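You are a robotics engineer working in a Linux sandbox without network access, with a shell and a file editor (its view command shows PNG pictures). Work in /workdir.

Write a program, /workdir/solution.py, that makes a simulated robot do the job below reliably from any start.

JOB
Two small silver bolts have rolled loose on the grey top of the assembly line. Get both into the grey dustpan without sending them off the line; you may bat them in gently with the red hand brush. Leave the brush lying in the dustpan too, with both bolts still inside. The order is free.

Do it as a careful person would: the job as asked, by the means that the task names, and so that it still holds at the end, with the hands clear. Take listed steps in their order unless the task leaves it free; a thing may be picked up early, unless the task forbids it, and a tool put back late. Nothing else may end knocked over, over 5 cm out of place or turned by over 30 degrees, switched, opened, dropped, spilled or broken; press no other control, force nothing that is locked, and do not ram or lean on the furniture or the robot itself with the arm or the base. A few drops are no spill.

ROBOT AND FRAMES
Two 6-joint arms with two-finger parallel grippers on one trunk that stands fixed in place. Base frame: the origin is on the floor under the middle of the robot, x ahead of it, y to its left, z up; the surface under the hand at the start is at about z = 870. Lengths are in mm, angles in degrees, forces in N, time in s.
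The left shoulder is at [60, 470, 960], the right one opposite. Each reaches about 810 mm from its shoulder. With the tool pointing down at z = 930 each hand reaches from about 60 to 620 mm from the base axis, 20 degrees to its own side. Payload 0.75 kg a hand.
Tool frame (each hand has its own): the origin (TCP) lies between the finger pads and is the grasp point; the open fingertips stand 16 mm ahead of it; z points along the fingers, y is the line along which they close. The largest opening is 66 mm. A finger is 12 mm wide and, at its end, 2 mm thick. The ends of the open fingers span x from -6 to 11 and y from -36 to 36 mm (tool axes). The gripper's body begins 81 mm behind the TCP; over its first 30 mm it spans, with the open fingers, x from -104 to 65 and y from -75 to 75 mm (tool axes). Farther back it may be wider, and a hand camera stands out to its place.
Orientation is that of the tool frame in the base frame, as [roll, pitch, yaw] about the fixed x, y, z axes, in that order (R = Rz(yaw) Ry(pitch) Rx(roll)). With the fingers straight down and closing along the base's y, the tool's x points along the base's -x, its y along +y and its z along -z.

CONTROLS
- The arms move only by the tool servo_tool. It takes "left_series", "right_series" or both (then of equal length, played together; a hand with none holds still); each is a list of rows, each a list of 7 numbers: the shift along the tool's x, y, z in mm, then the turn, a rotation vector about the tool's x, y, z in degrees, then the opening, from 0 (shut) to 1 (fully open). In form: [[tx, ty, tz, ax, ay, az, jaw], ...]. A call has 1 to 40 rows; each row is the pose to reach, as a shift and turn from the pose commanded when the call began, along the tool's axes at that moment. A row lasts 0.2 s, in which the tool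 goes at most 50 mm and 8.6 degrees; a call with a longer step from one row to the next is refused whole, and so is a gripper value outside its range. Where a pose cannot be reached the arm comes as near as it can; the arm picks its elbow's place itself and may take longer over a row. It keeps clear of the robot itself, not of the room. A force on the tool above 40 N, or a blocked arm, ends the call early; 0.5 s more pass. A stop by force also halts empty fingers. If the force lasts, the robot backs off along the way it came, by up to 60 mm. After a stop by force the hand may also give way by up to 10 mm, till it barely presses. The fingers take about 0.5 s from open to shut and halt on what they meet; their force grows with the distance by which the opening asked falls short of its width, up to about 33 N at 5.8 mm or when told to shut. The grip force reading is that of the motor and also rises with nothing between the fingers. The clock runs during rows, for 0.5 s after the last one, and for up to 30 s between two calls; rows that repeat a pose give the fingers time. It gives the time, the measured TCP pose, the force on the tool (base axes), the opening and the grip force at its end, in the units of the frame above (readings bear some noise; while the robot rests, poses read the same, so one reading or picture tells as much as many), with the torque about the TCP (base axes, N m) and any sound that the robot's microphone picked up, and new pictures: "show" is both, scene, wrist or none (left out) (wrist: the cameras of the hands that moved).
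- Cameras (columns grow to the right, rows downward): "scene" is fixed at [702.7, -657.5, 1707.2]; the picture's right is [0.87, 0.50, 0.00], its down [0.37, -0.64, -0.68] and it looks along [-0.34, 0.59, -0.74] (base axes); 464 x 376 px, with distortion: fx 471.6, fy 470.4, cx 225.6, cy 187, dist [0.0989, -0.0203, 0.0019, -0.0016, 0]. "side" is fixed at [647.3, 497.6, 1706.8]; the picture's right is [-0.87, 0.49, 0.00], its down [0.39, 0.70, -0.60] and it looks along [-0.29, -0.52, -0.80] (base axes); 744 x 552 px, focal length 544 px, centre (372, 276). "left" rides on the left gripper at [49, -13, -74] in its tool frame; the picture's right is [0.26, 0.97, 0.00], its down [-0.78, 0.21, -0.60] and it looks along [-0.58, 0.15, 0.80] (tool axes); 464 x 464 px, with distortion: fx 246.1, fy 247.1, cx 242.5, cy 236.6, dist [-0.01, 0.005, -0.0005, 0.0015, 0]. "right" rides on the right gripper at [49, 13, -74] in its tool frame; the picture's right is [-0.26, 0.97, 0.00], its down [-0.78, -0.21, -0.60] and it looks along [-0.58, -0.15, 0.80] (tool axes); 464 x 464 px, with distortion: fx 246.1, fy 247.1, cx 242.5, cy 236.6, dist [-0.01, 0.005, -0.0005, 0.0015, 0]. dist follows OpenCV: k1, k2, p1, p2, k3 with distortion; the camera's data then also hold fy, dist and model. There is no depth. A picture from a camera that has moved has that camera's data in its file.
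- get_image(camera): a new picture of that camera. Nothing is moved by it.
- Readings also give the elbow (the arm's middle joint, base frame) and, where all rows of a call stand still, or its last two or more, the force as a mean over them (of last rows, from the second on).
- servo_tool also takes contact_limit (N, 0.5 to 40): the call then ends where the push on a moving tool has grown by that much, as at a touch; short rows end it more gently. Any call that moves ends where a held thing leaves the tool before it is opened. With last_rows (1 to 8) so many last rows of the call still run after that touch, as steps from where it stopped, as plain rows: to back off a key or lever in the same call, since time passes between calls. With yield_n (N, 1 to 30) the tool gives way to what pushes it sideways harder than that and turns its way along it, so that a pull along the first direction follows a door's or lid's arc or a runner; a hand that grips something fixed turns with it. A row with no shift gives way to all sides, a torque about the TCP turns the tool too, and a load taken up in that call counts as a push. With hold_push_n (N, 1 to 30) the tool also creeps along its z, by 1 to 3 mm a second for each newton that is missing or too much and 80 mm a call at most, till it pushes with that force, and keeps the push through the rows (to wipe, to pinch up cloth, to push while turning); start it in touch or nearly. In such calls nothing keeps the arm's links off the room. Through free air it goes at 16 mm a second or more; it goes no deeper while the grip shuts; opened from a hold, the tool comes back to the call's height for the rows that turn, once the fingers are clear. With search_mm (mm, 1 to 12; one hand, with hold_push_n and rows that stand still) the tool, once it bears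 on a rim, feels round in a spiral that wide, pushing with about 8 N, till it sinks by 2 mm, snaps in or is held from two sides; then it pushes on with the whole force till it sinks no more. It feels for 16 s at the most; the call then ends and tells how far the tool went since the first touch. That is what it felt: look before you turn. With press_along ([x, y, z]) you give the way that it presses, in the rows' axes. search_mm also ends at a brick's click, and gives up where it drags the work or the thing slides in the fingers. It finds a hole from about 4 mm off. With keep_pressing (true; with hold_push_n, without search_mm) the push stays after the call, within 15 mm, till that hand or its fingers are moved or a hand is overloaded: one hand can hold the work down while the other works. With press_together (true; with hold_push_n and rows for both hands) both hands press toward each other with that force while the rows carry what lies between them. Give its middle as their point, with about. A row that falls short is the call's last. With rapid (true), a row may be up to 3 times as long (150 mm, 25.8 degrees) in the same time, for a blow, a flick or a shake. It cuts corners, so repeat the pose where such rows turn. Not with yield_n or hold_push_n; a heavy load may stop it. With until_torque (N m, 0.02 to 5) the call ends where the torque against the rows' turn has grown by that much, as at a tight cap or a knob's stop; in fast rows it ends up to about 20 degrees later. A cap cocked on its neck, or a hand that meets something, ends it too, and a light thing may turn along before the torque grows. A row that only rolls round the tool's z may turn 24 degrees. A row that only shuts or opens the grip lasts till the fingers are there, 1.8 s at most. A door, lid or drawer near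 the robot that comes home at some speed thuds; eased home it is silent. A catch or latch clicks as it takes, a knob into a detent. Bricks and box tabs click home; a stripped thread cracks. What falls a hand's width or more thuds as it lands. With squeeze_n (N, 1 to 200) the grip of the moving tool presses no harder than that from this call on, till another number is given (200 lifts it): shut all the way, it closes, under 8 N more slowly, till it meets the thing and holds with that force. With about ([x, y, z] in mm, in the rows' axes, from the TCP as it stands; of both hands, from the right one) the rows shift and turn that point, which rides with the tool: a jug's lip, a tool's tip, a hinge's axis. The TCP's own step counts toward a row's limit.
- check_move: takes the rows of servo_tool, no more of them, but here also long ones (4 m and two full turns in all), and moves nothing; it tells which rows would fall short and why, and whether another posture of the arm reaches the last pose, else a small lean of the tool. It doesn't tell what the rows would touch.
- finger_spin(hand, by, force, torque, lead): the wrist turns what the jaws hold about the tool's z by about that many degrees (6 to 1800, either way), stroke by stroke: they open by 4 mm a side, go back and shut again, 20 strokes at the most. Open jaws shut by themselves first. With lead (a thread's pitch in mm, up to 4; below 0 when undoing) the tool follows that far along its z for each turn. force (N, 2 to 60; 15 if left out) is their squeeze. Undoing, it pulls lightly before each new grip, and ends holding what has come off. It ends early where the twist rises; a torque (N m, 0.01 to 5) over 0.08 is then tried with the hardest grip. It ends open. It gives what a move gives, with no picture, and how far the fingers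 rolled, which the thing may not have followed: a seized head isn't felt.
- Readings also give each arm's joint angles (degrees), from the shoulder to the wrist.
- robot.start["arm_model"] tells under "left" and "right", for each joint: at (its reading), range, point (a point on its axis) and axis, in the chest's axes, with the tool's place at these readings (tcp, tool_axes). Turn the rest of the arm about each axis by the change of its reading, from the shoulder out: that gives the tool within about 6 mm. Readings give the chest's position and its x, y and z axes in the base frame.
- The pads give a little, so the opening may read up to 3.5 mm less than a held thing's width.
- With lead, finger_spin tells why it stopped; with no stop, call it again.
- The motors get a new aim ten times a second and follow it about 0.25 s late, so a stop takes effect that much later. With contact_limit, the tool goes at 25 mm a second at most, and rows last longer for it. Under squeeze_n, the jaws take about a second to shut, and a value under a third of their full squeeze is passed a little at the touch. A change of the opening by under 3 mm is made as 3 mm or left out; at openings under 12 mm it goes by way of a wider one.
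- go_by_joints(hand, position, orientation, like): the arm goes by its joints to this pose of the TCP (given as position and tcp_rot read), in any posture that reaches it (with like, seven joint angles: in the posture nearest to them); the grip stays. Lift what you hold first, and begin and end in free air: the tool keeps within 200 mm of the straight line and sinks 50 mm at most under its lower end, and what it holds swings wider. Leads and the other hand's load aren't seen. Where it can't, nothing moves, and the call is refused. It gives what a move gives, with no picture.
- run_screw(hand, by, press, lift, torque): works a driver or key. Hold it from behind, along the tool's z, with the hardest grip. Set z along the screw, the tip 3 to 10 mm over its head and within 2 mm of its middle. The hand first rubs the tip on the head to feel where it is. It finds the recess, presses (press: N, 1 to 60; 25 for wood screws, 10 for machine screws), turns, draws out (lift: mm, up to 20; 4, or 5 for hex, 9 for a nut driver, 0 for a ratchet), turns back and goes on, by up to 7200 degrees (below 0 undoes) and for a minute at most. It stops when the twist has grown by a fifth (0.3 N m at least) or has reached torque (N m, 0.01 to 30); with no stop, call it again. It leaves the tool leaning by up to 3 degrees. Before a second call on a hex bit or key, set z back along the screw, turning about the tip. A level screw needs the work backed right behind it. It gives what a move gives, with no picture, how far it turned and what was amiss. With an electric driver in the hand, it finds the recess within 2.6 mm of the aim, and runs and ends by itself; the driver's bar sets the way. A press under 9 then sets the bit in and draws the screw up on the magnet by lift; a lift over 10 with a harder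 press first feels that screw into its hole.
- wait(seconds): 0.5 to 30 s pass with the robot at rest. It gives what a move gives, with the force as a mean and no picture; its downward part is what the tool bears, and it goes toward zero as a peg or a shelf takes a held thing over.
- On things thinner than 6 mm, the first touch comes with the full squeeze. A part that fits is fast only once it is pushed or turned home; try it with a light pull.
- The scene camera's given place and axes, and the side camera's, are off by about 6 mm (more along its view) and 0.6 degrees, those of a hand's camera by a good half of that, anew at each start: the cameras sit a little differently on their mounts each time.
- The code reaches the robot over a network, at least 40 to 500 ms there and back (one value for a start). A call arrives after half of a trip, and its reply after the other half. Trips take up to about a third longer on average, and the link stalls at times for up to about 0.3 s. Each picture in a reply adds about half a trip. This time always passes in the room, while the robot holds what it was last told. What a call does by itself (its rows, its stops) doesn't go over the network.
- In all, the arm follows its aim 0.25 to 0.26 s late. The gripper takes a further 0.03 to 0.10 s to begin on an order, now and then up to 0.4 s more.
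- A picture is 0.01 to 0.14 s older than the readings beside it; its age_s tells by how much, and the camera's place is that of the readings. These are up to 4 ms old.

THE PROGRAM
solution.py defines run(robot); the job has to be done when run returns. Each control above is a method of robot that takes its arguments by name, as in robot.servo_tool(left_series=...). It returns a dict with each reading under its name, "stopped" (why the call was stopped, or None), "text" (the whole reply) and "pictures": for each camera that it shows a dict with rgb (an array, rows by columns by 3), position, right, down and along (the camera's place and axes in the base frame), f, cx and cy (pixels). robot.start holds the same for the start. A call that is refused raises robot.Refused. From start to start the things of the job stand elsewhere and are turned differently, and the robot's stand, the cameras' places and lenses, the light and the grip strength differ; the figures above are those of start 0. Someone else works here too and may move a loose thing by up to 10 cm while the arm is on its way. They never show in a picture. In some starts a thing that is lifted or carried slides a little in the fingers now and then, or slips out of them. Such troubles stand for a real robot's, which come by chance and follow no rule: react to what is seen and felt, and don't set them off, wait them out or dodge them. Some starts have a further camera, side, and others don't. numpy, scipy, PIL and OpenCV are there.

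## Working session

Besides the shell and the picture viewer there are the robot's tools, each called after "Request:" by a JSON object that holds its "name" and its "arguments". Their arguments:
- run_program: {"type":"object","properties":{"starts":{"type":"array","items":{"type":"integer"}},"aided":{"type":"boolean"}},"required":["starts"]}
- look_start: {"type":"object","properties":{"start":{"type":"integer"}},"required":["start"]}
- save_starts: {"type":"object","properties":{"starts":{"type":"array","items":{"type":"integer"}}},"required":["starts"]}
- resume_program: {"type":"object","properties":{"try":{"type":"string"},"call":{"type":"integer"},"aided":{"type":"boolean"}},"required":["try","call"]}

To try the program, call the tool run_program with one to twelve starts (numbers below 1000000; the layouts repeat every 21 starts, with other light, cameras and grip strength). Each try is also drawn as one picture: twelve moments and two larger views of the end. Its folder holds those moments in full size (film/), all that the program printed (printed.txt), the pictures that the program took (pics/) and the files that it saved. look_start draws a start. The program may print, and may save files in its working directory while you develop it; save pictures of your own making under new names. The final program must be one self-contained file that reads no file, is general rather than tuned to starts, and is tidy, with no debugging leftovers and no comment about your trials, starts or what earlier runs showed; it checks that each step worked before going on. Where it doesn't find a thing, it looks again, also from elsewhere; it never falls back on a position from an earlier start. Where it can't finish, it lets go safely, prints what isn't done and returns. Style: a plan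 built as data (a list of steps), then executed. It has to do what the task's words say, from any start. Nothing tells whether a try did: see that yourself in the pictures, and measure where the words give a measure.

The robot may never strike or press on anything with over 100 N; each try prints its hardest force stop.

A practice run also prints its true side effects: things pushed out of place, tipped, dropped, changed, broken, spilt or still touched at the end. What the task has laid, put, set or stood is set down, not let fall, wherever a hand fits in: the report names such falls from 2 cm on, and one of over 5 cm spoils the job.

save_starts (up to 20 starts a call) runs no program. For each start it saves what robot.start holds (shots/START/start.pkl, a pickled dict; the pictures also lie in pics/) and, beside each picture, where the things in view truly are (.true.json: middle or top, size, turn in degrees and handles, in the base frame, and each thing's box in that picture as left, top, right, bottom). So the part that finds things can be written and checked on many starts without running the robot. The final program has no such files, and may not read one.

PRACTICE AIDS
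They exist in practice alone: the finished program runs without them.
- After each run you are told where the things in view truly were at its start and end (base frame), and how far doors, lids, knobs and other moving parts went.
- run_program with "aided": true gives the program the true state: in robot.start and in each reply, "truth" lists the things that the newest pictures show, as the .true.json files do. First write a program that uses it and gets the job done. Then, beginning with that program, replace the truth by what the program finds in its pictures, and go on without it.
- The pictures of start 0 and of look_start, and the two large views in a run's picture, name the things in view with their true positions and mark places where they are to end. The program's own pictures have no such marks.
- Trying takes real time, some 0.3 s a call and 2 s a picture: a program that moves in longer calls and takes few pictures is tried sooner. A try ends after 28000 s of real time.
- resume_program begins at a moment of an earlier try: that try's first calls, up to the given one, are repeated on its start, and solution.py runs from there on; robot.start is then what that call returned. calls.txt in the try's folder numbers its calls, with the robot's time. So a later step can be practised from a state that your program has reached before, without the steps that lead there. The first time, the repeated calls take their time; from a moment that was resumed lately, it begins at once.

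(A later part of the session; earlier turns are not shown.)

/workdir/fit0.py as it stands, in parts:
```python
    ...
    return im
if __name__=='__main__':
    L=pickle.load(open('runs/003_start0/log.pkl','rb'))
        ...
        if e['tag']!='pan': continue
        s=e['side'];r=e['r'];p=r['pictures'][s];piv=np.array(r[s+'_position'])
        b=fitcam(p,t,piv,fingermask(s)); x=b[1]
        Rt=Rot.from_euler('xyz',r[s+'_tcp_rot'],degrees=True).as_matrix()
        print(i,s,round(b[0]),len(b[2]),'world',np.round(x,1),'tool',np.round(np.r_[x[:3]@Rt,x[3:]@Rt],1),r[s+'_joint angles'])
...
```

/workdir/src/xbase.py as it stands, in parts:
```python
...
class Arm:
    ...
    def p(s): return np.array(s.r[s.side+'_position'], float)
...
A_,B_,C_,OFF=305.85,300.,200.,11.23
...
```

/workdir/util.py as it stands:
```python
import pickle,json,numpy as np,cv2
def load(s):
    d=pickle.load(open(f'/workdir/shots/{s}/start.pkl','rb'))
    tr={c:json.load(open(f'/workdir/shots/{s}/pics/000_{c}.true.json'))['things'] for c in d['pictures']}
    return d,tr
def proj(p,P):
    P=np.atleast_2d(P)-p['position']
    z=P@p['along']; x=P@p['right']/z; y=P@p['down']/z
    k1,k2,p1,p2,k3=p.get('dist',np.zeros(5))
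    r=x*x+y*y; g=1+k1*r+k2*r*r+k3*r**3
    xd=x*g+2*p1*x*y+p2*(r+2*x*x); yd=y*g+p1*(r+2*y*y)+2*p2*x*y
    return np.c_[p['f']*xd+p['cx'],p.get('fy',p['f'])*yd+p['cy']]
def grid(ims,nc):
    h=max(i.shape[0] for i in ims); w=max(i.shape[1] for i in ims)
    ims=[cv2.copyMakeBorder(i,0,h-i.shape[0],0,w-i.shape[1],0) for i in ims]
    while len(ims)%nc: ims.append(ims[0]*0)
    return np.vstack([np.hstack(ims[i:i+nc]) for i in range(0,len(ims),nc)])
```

View /workdir/v/a.png

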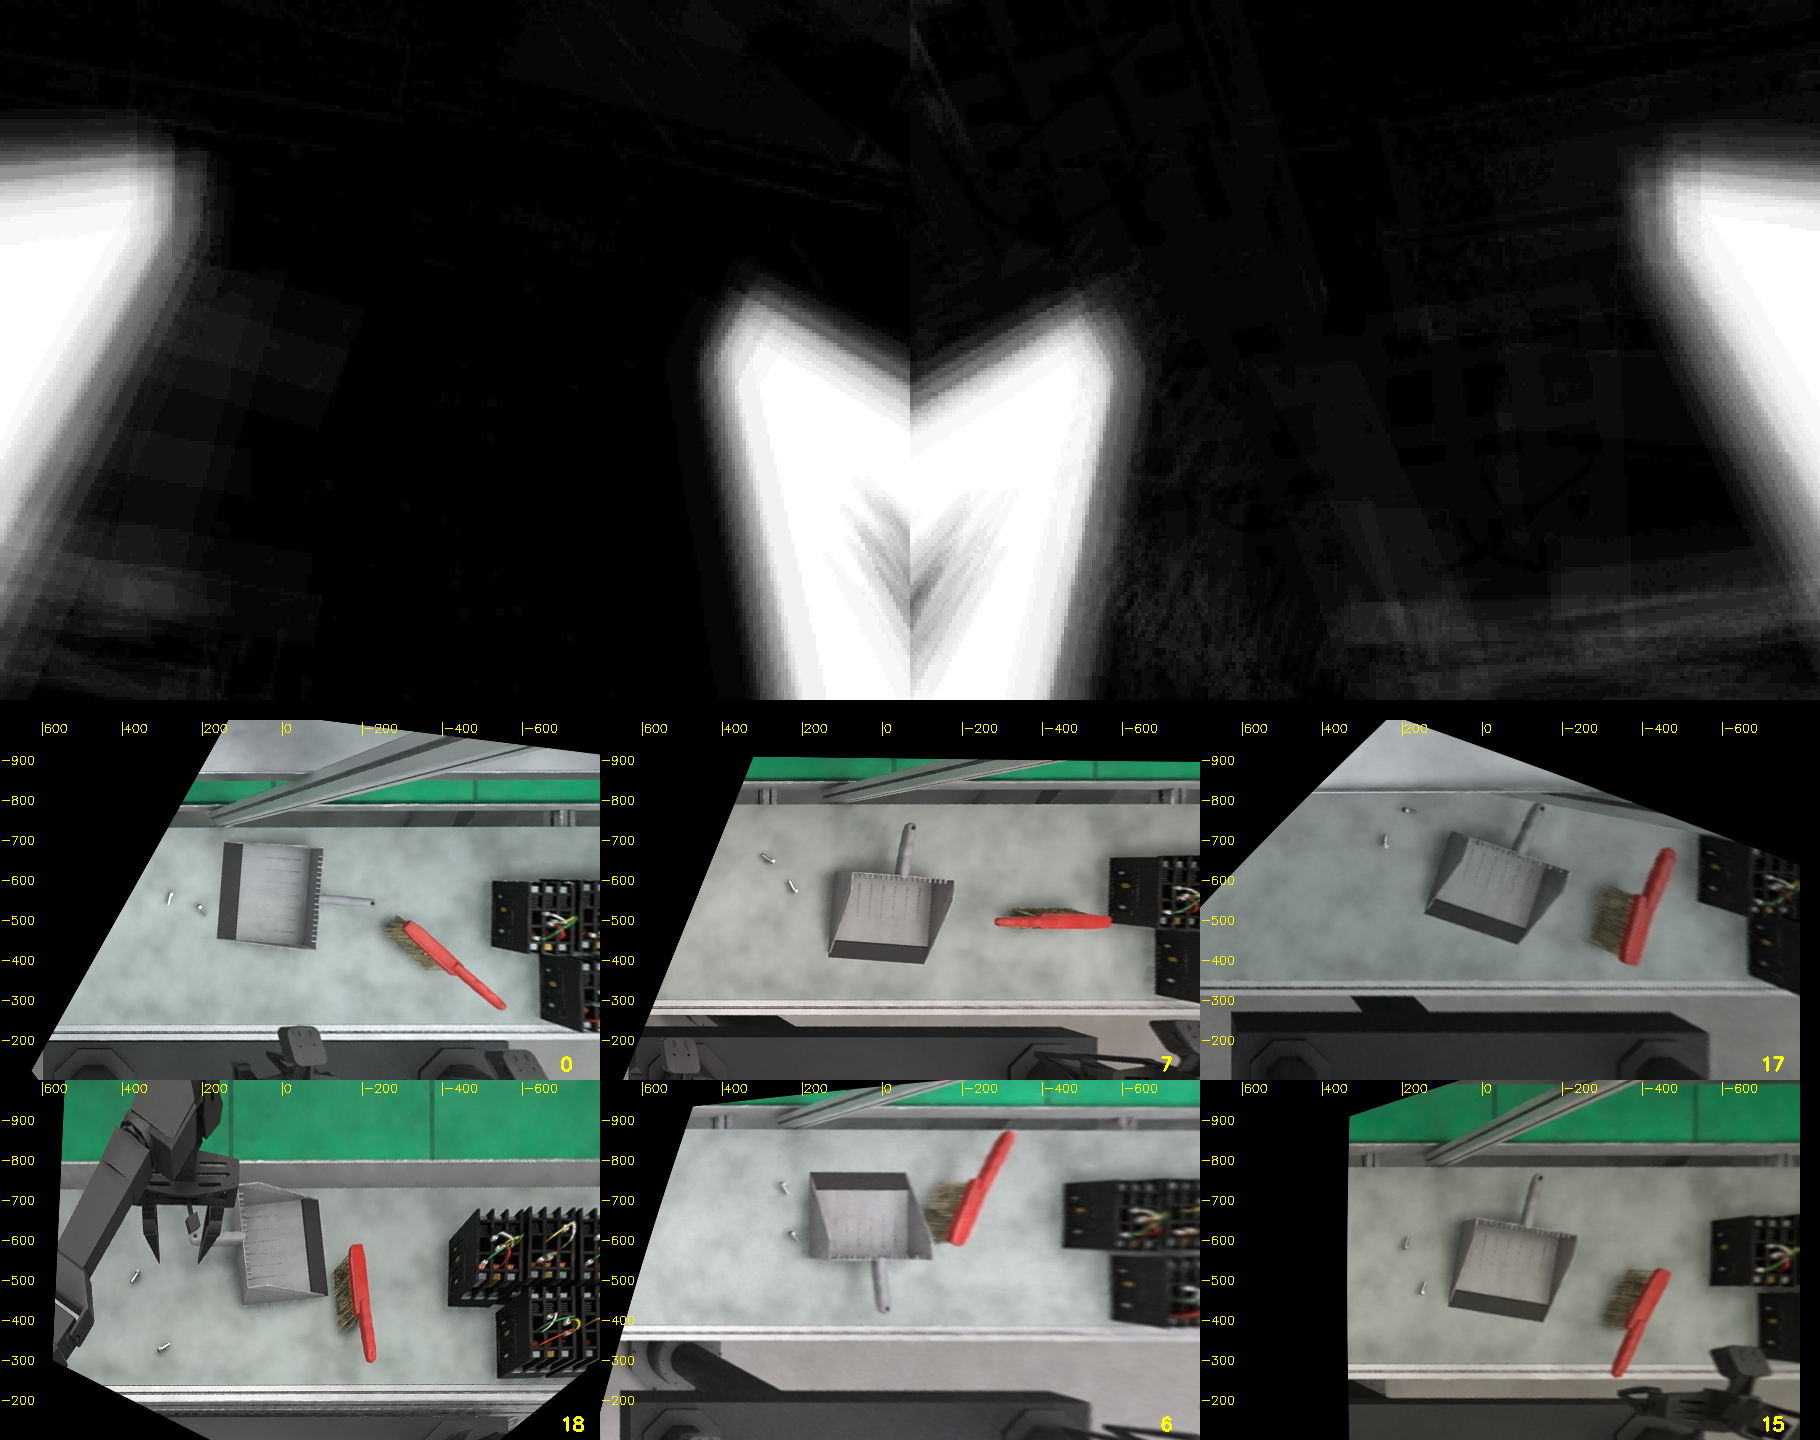

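```bash
cd /workdir
cat > t8.py <<'E'
from util import *
def ch(p):
    f=np.log(cv2.GaussianBlur(p['rgb'].astype(np.float32),(0,0),1.0)+10)
    return f[...,1]-(f[...,0]+f[...,2])/2, f[...,2]-f[...,0]
ims=[]
def add(p):
    c,b=ch(p); im=p['rgb'][:,:,::-1]
    ims.append(cv2.resize(np.hstack([im,cv2.cvtColor(np.clip(128+c*1200,0,255).astype(np.uint8),cv2.COLOR_GRAY2BGR)]),(620,300),interpolation=cv2.INTER_AREA))
for s,c in[(3,'scene'),(4,'scene'),(12,'scene'),(17,'scene'),(15,'side'),(6,'scene')]: add(load(s)[0]['pictures'][c])
O=pickle.load(open('obs1.pkl','rb'))
for i in(0,9,18,27,36,45,54,63): add(O[i][6])
L=pickle.load(open('runs/003_start0/log.pkl','rb')); add(L[13]['r']['pictures']['left'])
cv2.imwrite('v/a.png',grid(ims,3))
E
python3 t8.py
```

```text
(no output)
```

View /workdir/v/a.png

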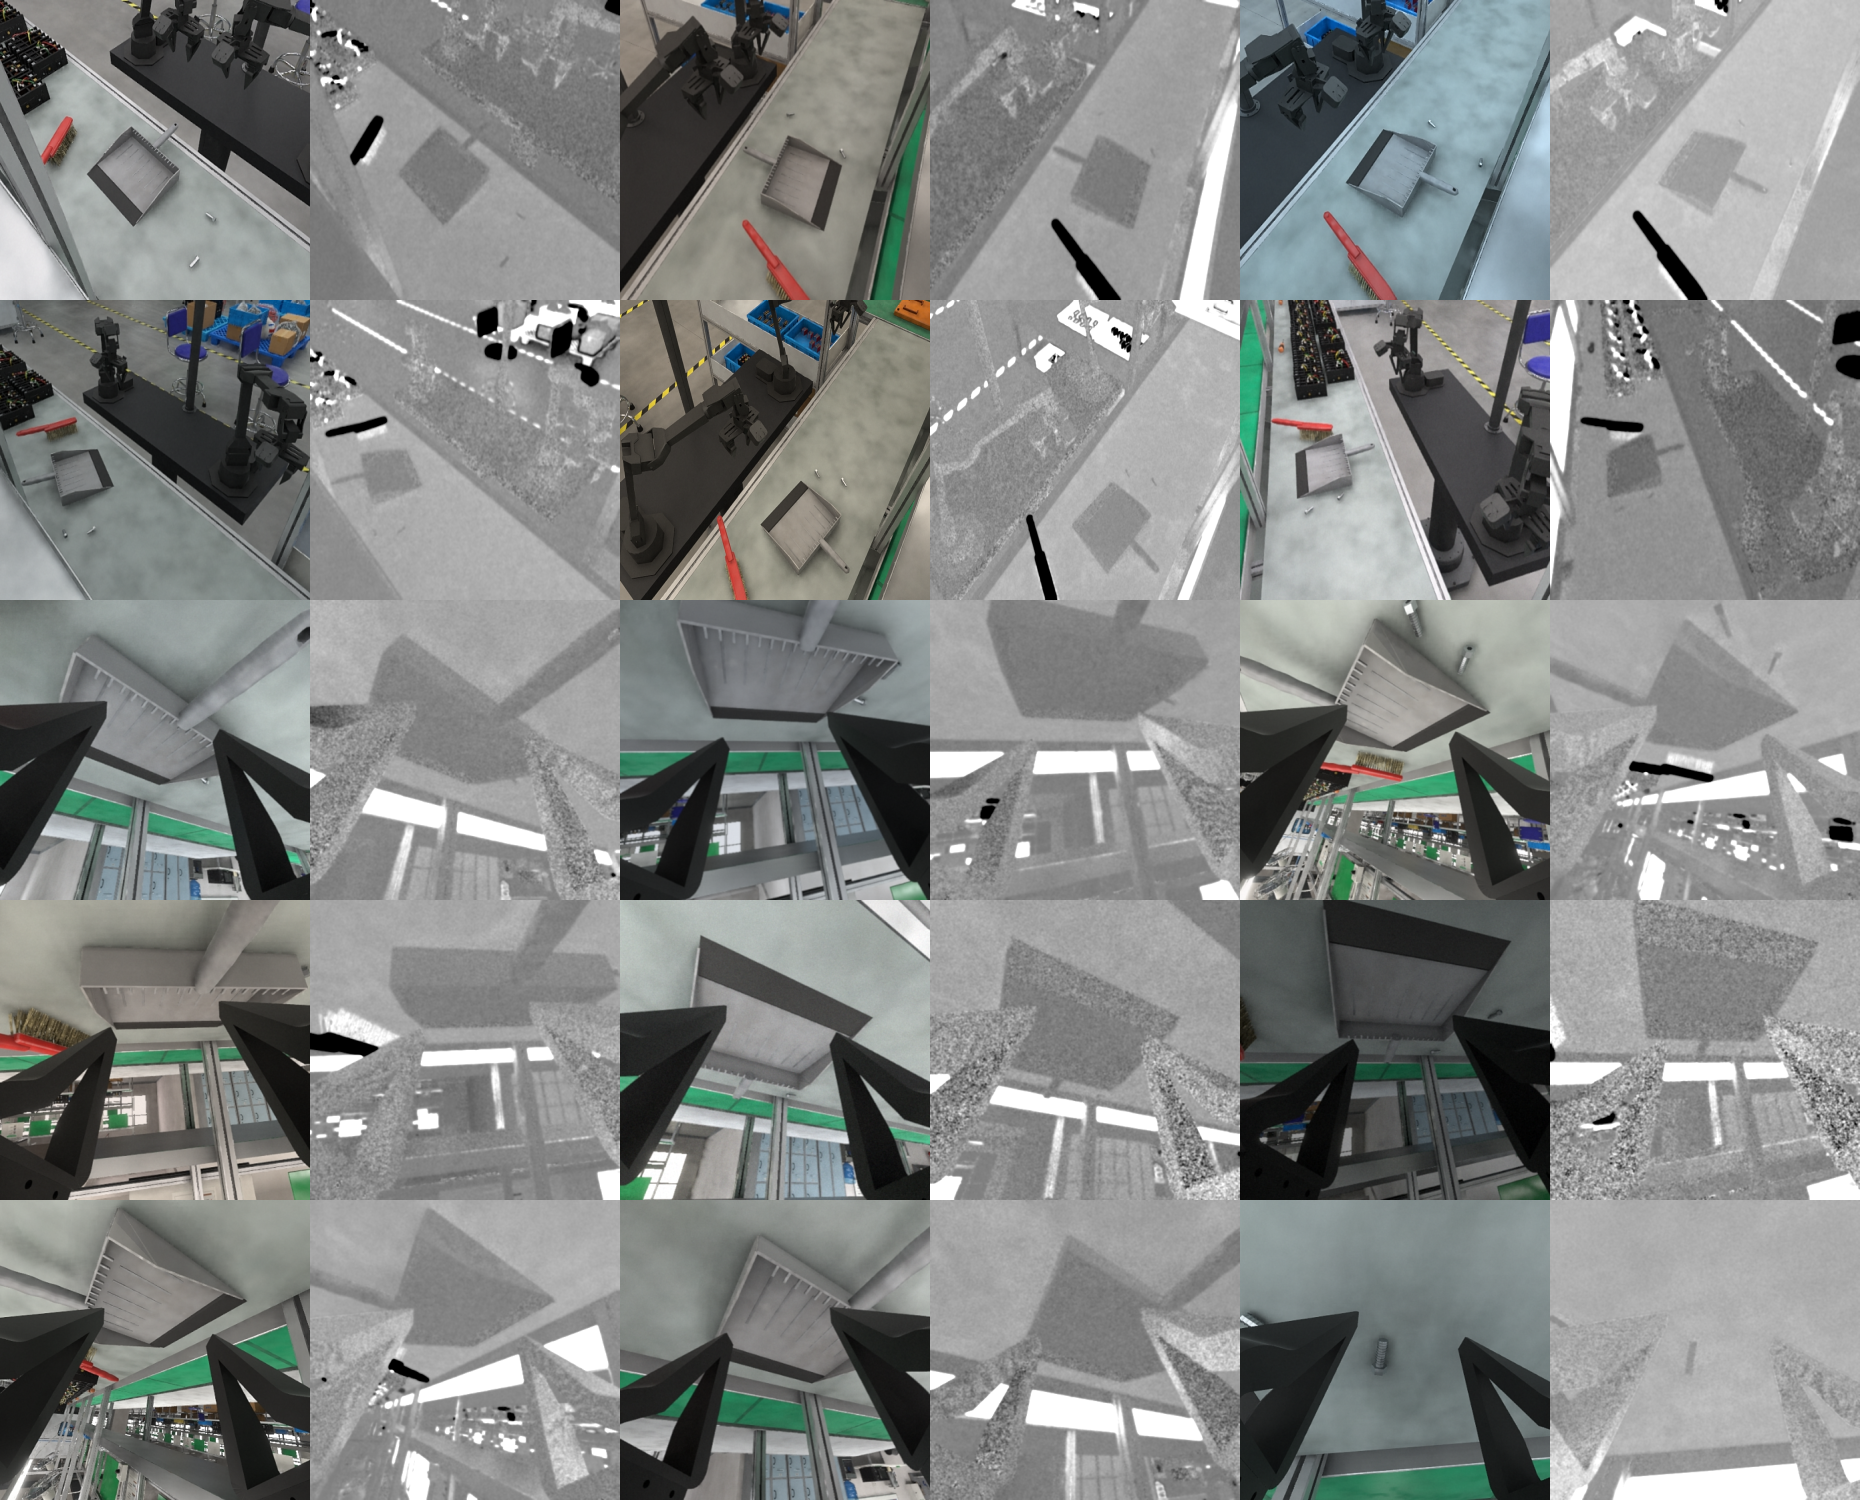

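```bash
cd /workdir; cat > t9.py <<'E'
from util import *
from scipy.spatial.transform import Rotation as Rot
def toolcam(d,side):
    p=dict(d['pictures'][side]); R=Rot.from_euler('xyz',d[side+'_tcp_rot'],degrees=True).as_matrix(); o=np.array(d[side+'_position'])
    p['position']=(p['position']-o)@R
    for k in('right','down','along'): p[k]=p[k]@R
    return p
if __name__=='__main__':
    ims=[]
    for y in(33,-33):
        acc=[]
        for s in range(40):
            d,_=load(s)
            for side,sg in(('left',1),('right',-1)):
                p=toolcam(d,side)
                if s<2 and y>0: print(side,p['position'],p['along'],p['f'],p['cx'],p['cy'])
                z,x=np.meshgrid(np.arange(-90,30,.2),np.arange(-50,50,.2))
                P=np.c_[x.ravel(),np.full(x.size,y*sg),z.ravel()]
                q=proj(p,P); q[(P-p['position'])@p['along']<8]=-10; q=q.reshape(*x.shape,2).astype(np.float32)
                g=p['rgb'].mean(2).astype(np.float32); acc.append(cv2.remap(g,q[...,0]-.5,q[...,1]-.5,cv2.INTER_LINEAR))
        im=cv2.cvtColor(np.clip((np.median(acc,0)/200)**.6*255,0,255).astype(np.uint8),cv2.COLOR_GRAY2BGR)
        for v in range(-90,50,10):
            cv2.putText(im,f'|{v}',((v+90)*5,12),0,.4,(0,255,255)); cv2.putText(im,f'-{v}',(0,(v+50)*5+4),0,.4,(0,255,255))
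        ims.append(im)
    for s,c in[(8,'side'),(5,'side'),(18,'side'),(5,'scene')]:
        d,_=load(s);p=d['pictures'][c]; side='left' if (s,c)!=(5,'scene') and (s,c)!=(8,'side') else 'right'
        R=Rot.from_euler('xyz',d[side+'_tcp_rot'],degrees=True).as_matrix(); o=np.array(d[side+'_position'])
        q=proj(p,o-60*R[:,2])[0]; k=500/(250*p['f']/np.linalg.norm(o-p['position']))
        M=np.array([[k,0,300-k*q[0]],[0,k,250-k*q[1]]]); im=cv2.warpAffine((255*(p['rgb'][:,:,::-1]/255.)**.6).astype(np.uint8),M,(600,500),flags=cv2.INTER_CUBIC)
        for z,x0,x1,y in[(-81,-104,65,75),(16,-6,11,36)]:
            Q=proj(p,np.array([[x0,-y,z],[x1,-y,z],[x1,y,z],[x0,y,z]])@R.T+o)*k+M[:,2]; cv2.polylines(im,[Q.astype(np.int32)],True,(0,0,255))
        ims.append(im)
    cv2.imwrite('v/a.png',grid(ims,3))
E
python3 t9.py
```

```text
left [ 48.18780261 -12.84511082 -73.18024875] [-0.57752219  0.1537077   0.80175954] 246.1 242.5 236.6
right [ 48.68679924  12.65594572 -73.85934347] [-0.57779871 -0.15280932  0.80174966] 246.1 242.5 236.6
left [ 48.51404728 -12.8584076  -73.57811203] [-0.57740528  0.15160498  0.80224203] 246.1 242.5 236.6
right [ 48.66525845  12.50815499 -74.18125558] [-0.57731807 -0.15291019  0.80203337] 246.1 242.5 236.6
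```

View /workdir/v/a.png

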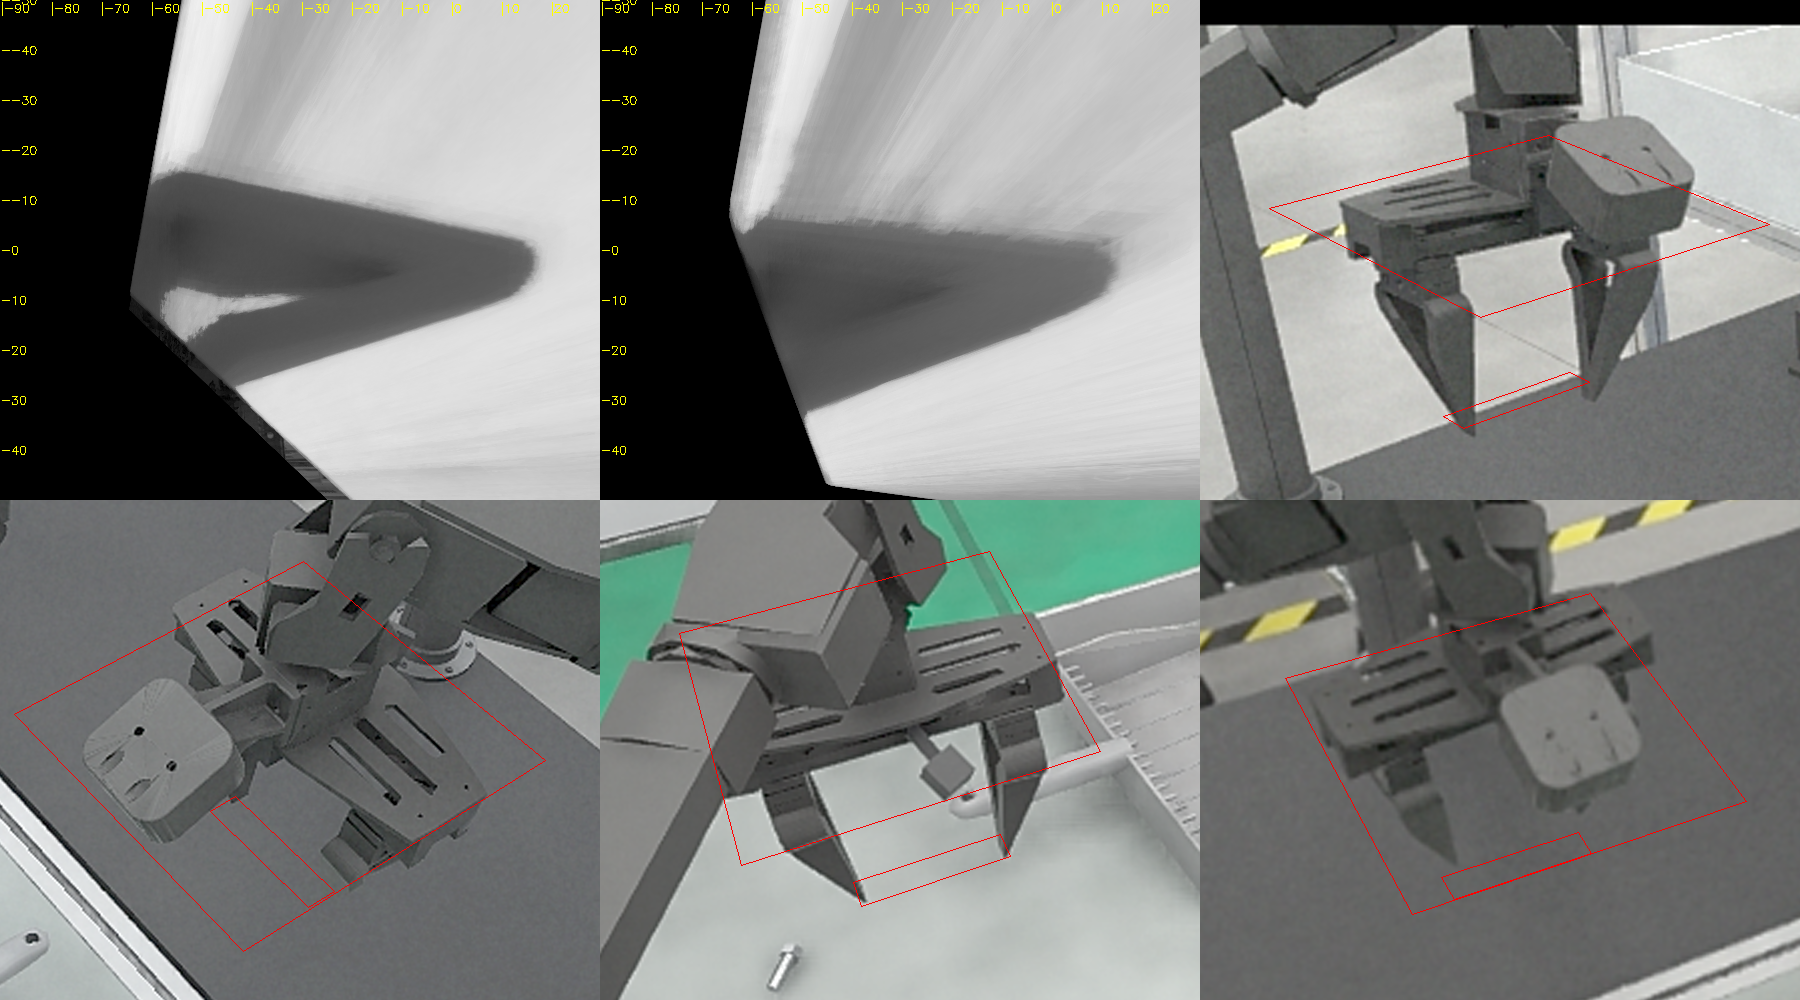

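```bash
cd /workdir
cat >> t5.py <<'E'
print('----')
def lev(q):
    a=np.radians; e=A_*np.sin(a(q[1]+OFF)); f=B_*np.sin(a(q[1]+q[2])); t=C_*np.sin(a(q[1]+q[2]+q[4]))
    return e,f,t
for j in(1,2):
  for sg in(1,-1):
    R=[r for r in rows if sg*(r[3][j]-r[5][j])>(3 if r[2]=='pan' else .2) and r[7] is not None and sg*(r[4][j]-r[7][j])>0 and r[3][2]>42]
    X=np.array([[1,lev(r[3])[0]/300,lev(r[3])[2]/200] for r in R]); y=np.array([r[3][j]-r[4][j] for r in R])
    c=np.linalg.lstsq(X,y,rcond=None)[0]; print(j,sg,len(R),c,np.std(y-X@c),y.mean(),X[:,1].min(),X[:,1].max())
E
python3 t5.py | sed -n '/----/,$p'
```

```text
----
1 1 48 [-0.05  0.55  0.23] 0.15501706201150744 0.3532810778594457 0.2712490673996868 0.828230541684918
1 -1 22 [ 1.95  1.33 -0.28] 0.12646465128192919 2.3856617753248255 0.1985455365435822 0.7639139651743528
2 1 45 [-0.23  0.17  0.48] 0.2683175302836197 0.05891257772175859 0.1985455365435822 0.828230541684918
2 -1 62 [ 1.17 -0.62 -0.33] 0.27267041309949686 0.6706163284015573 0.27467786431211694 0.8123848805149023
```

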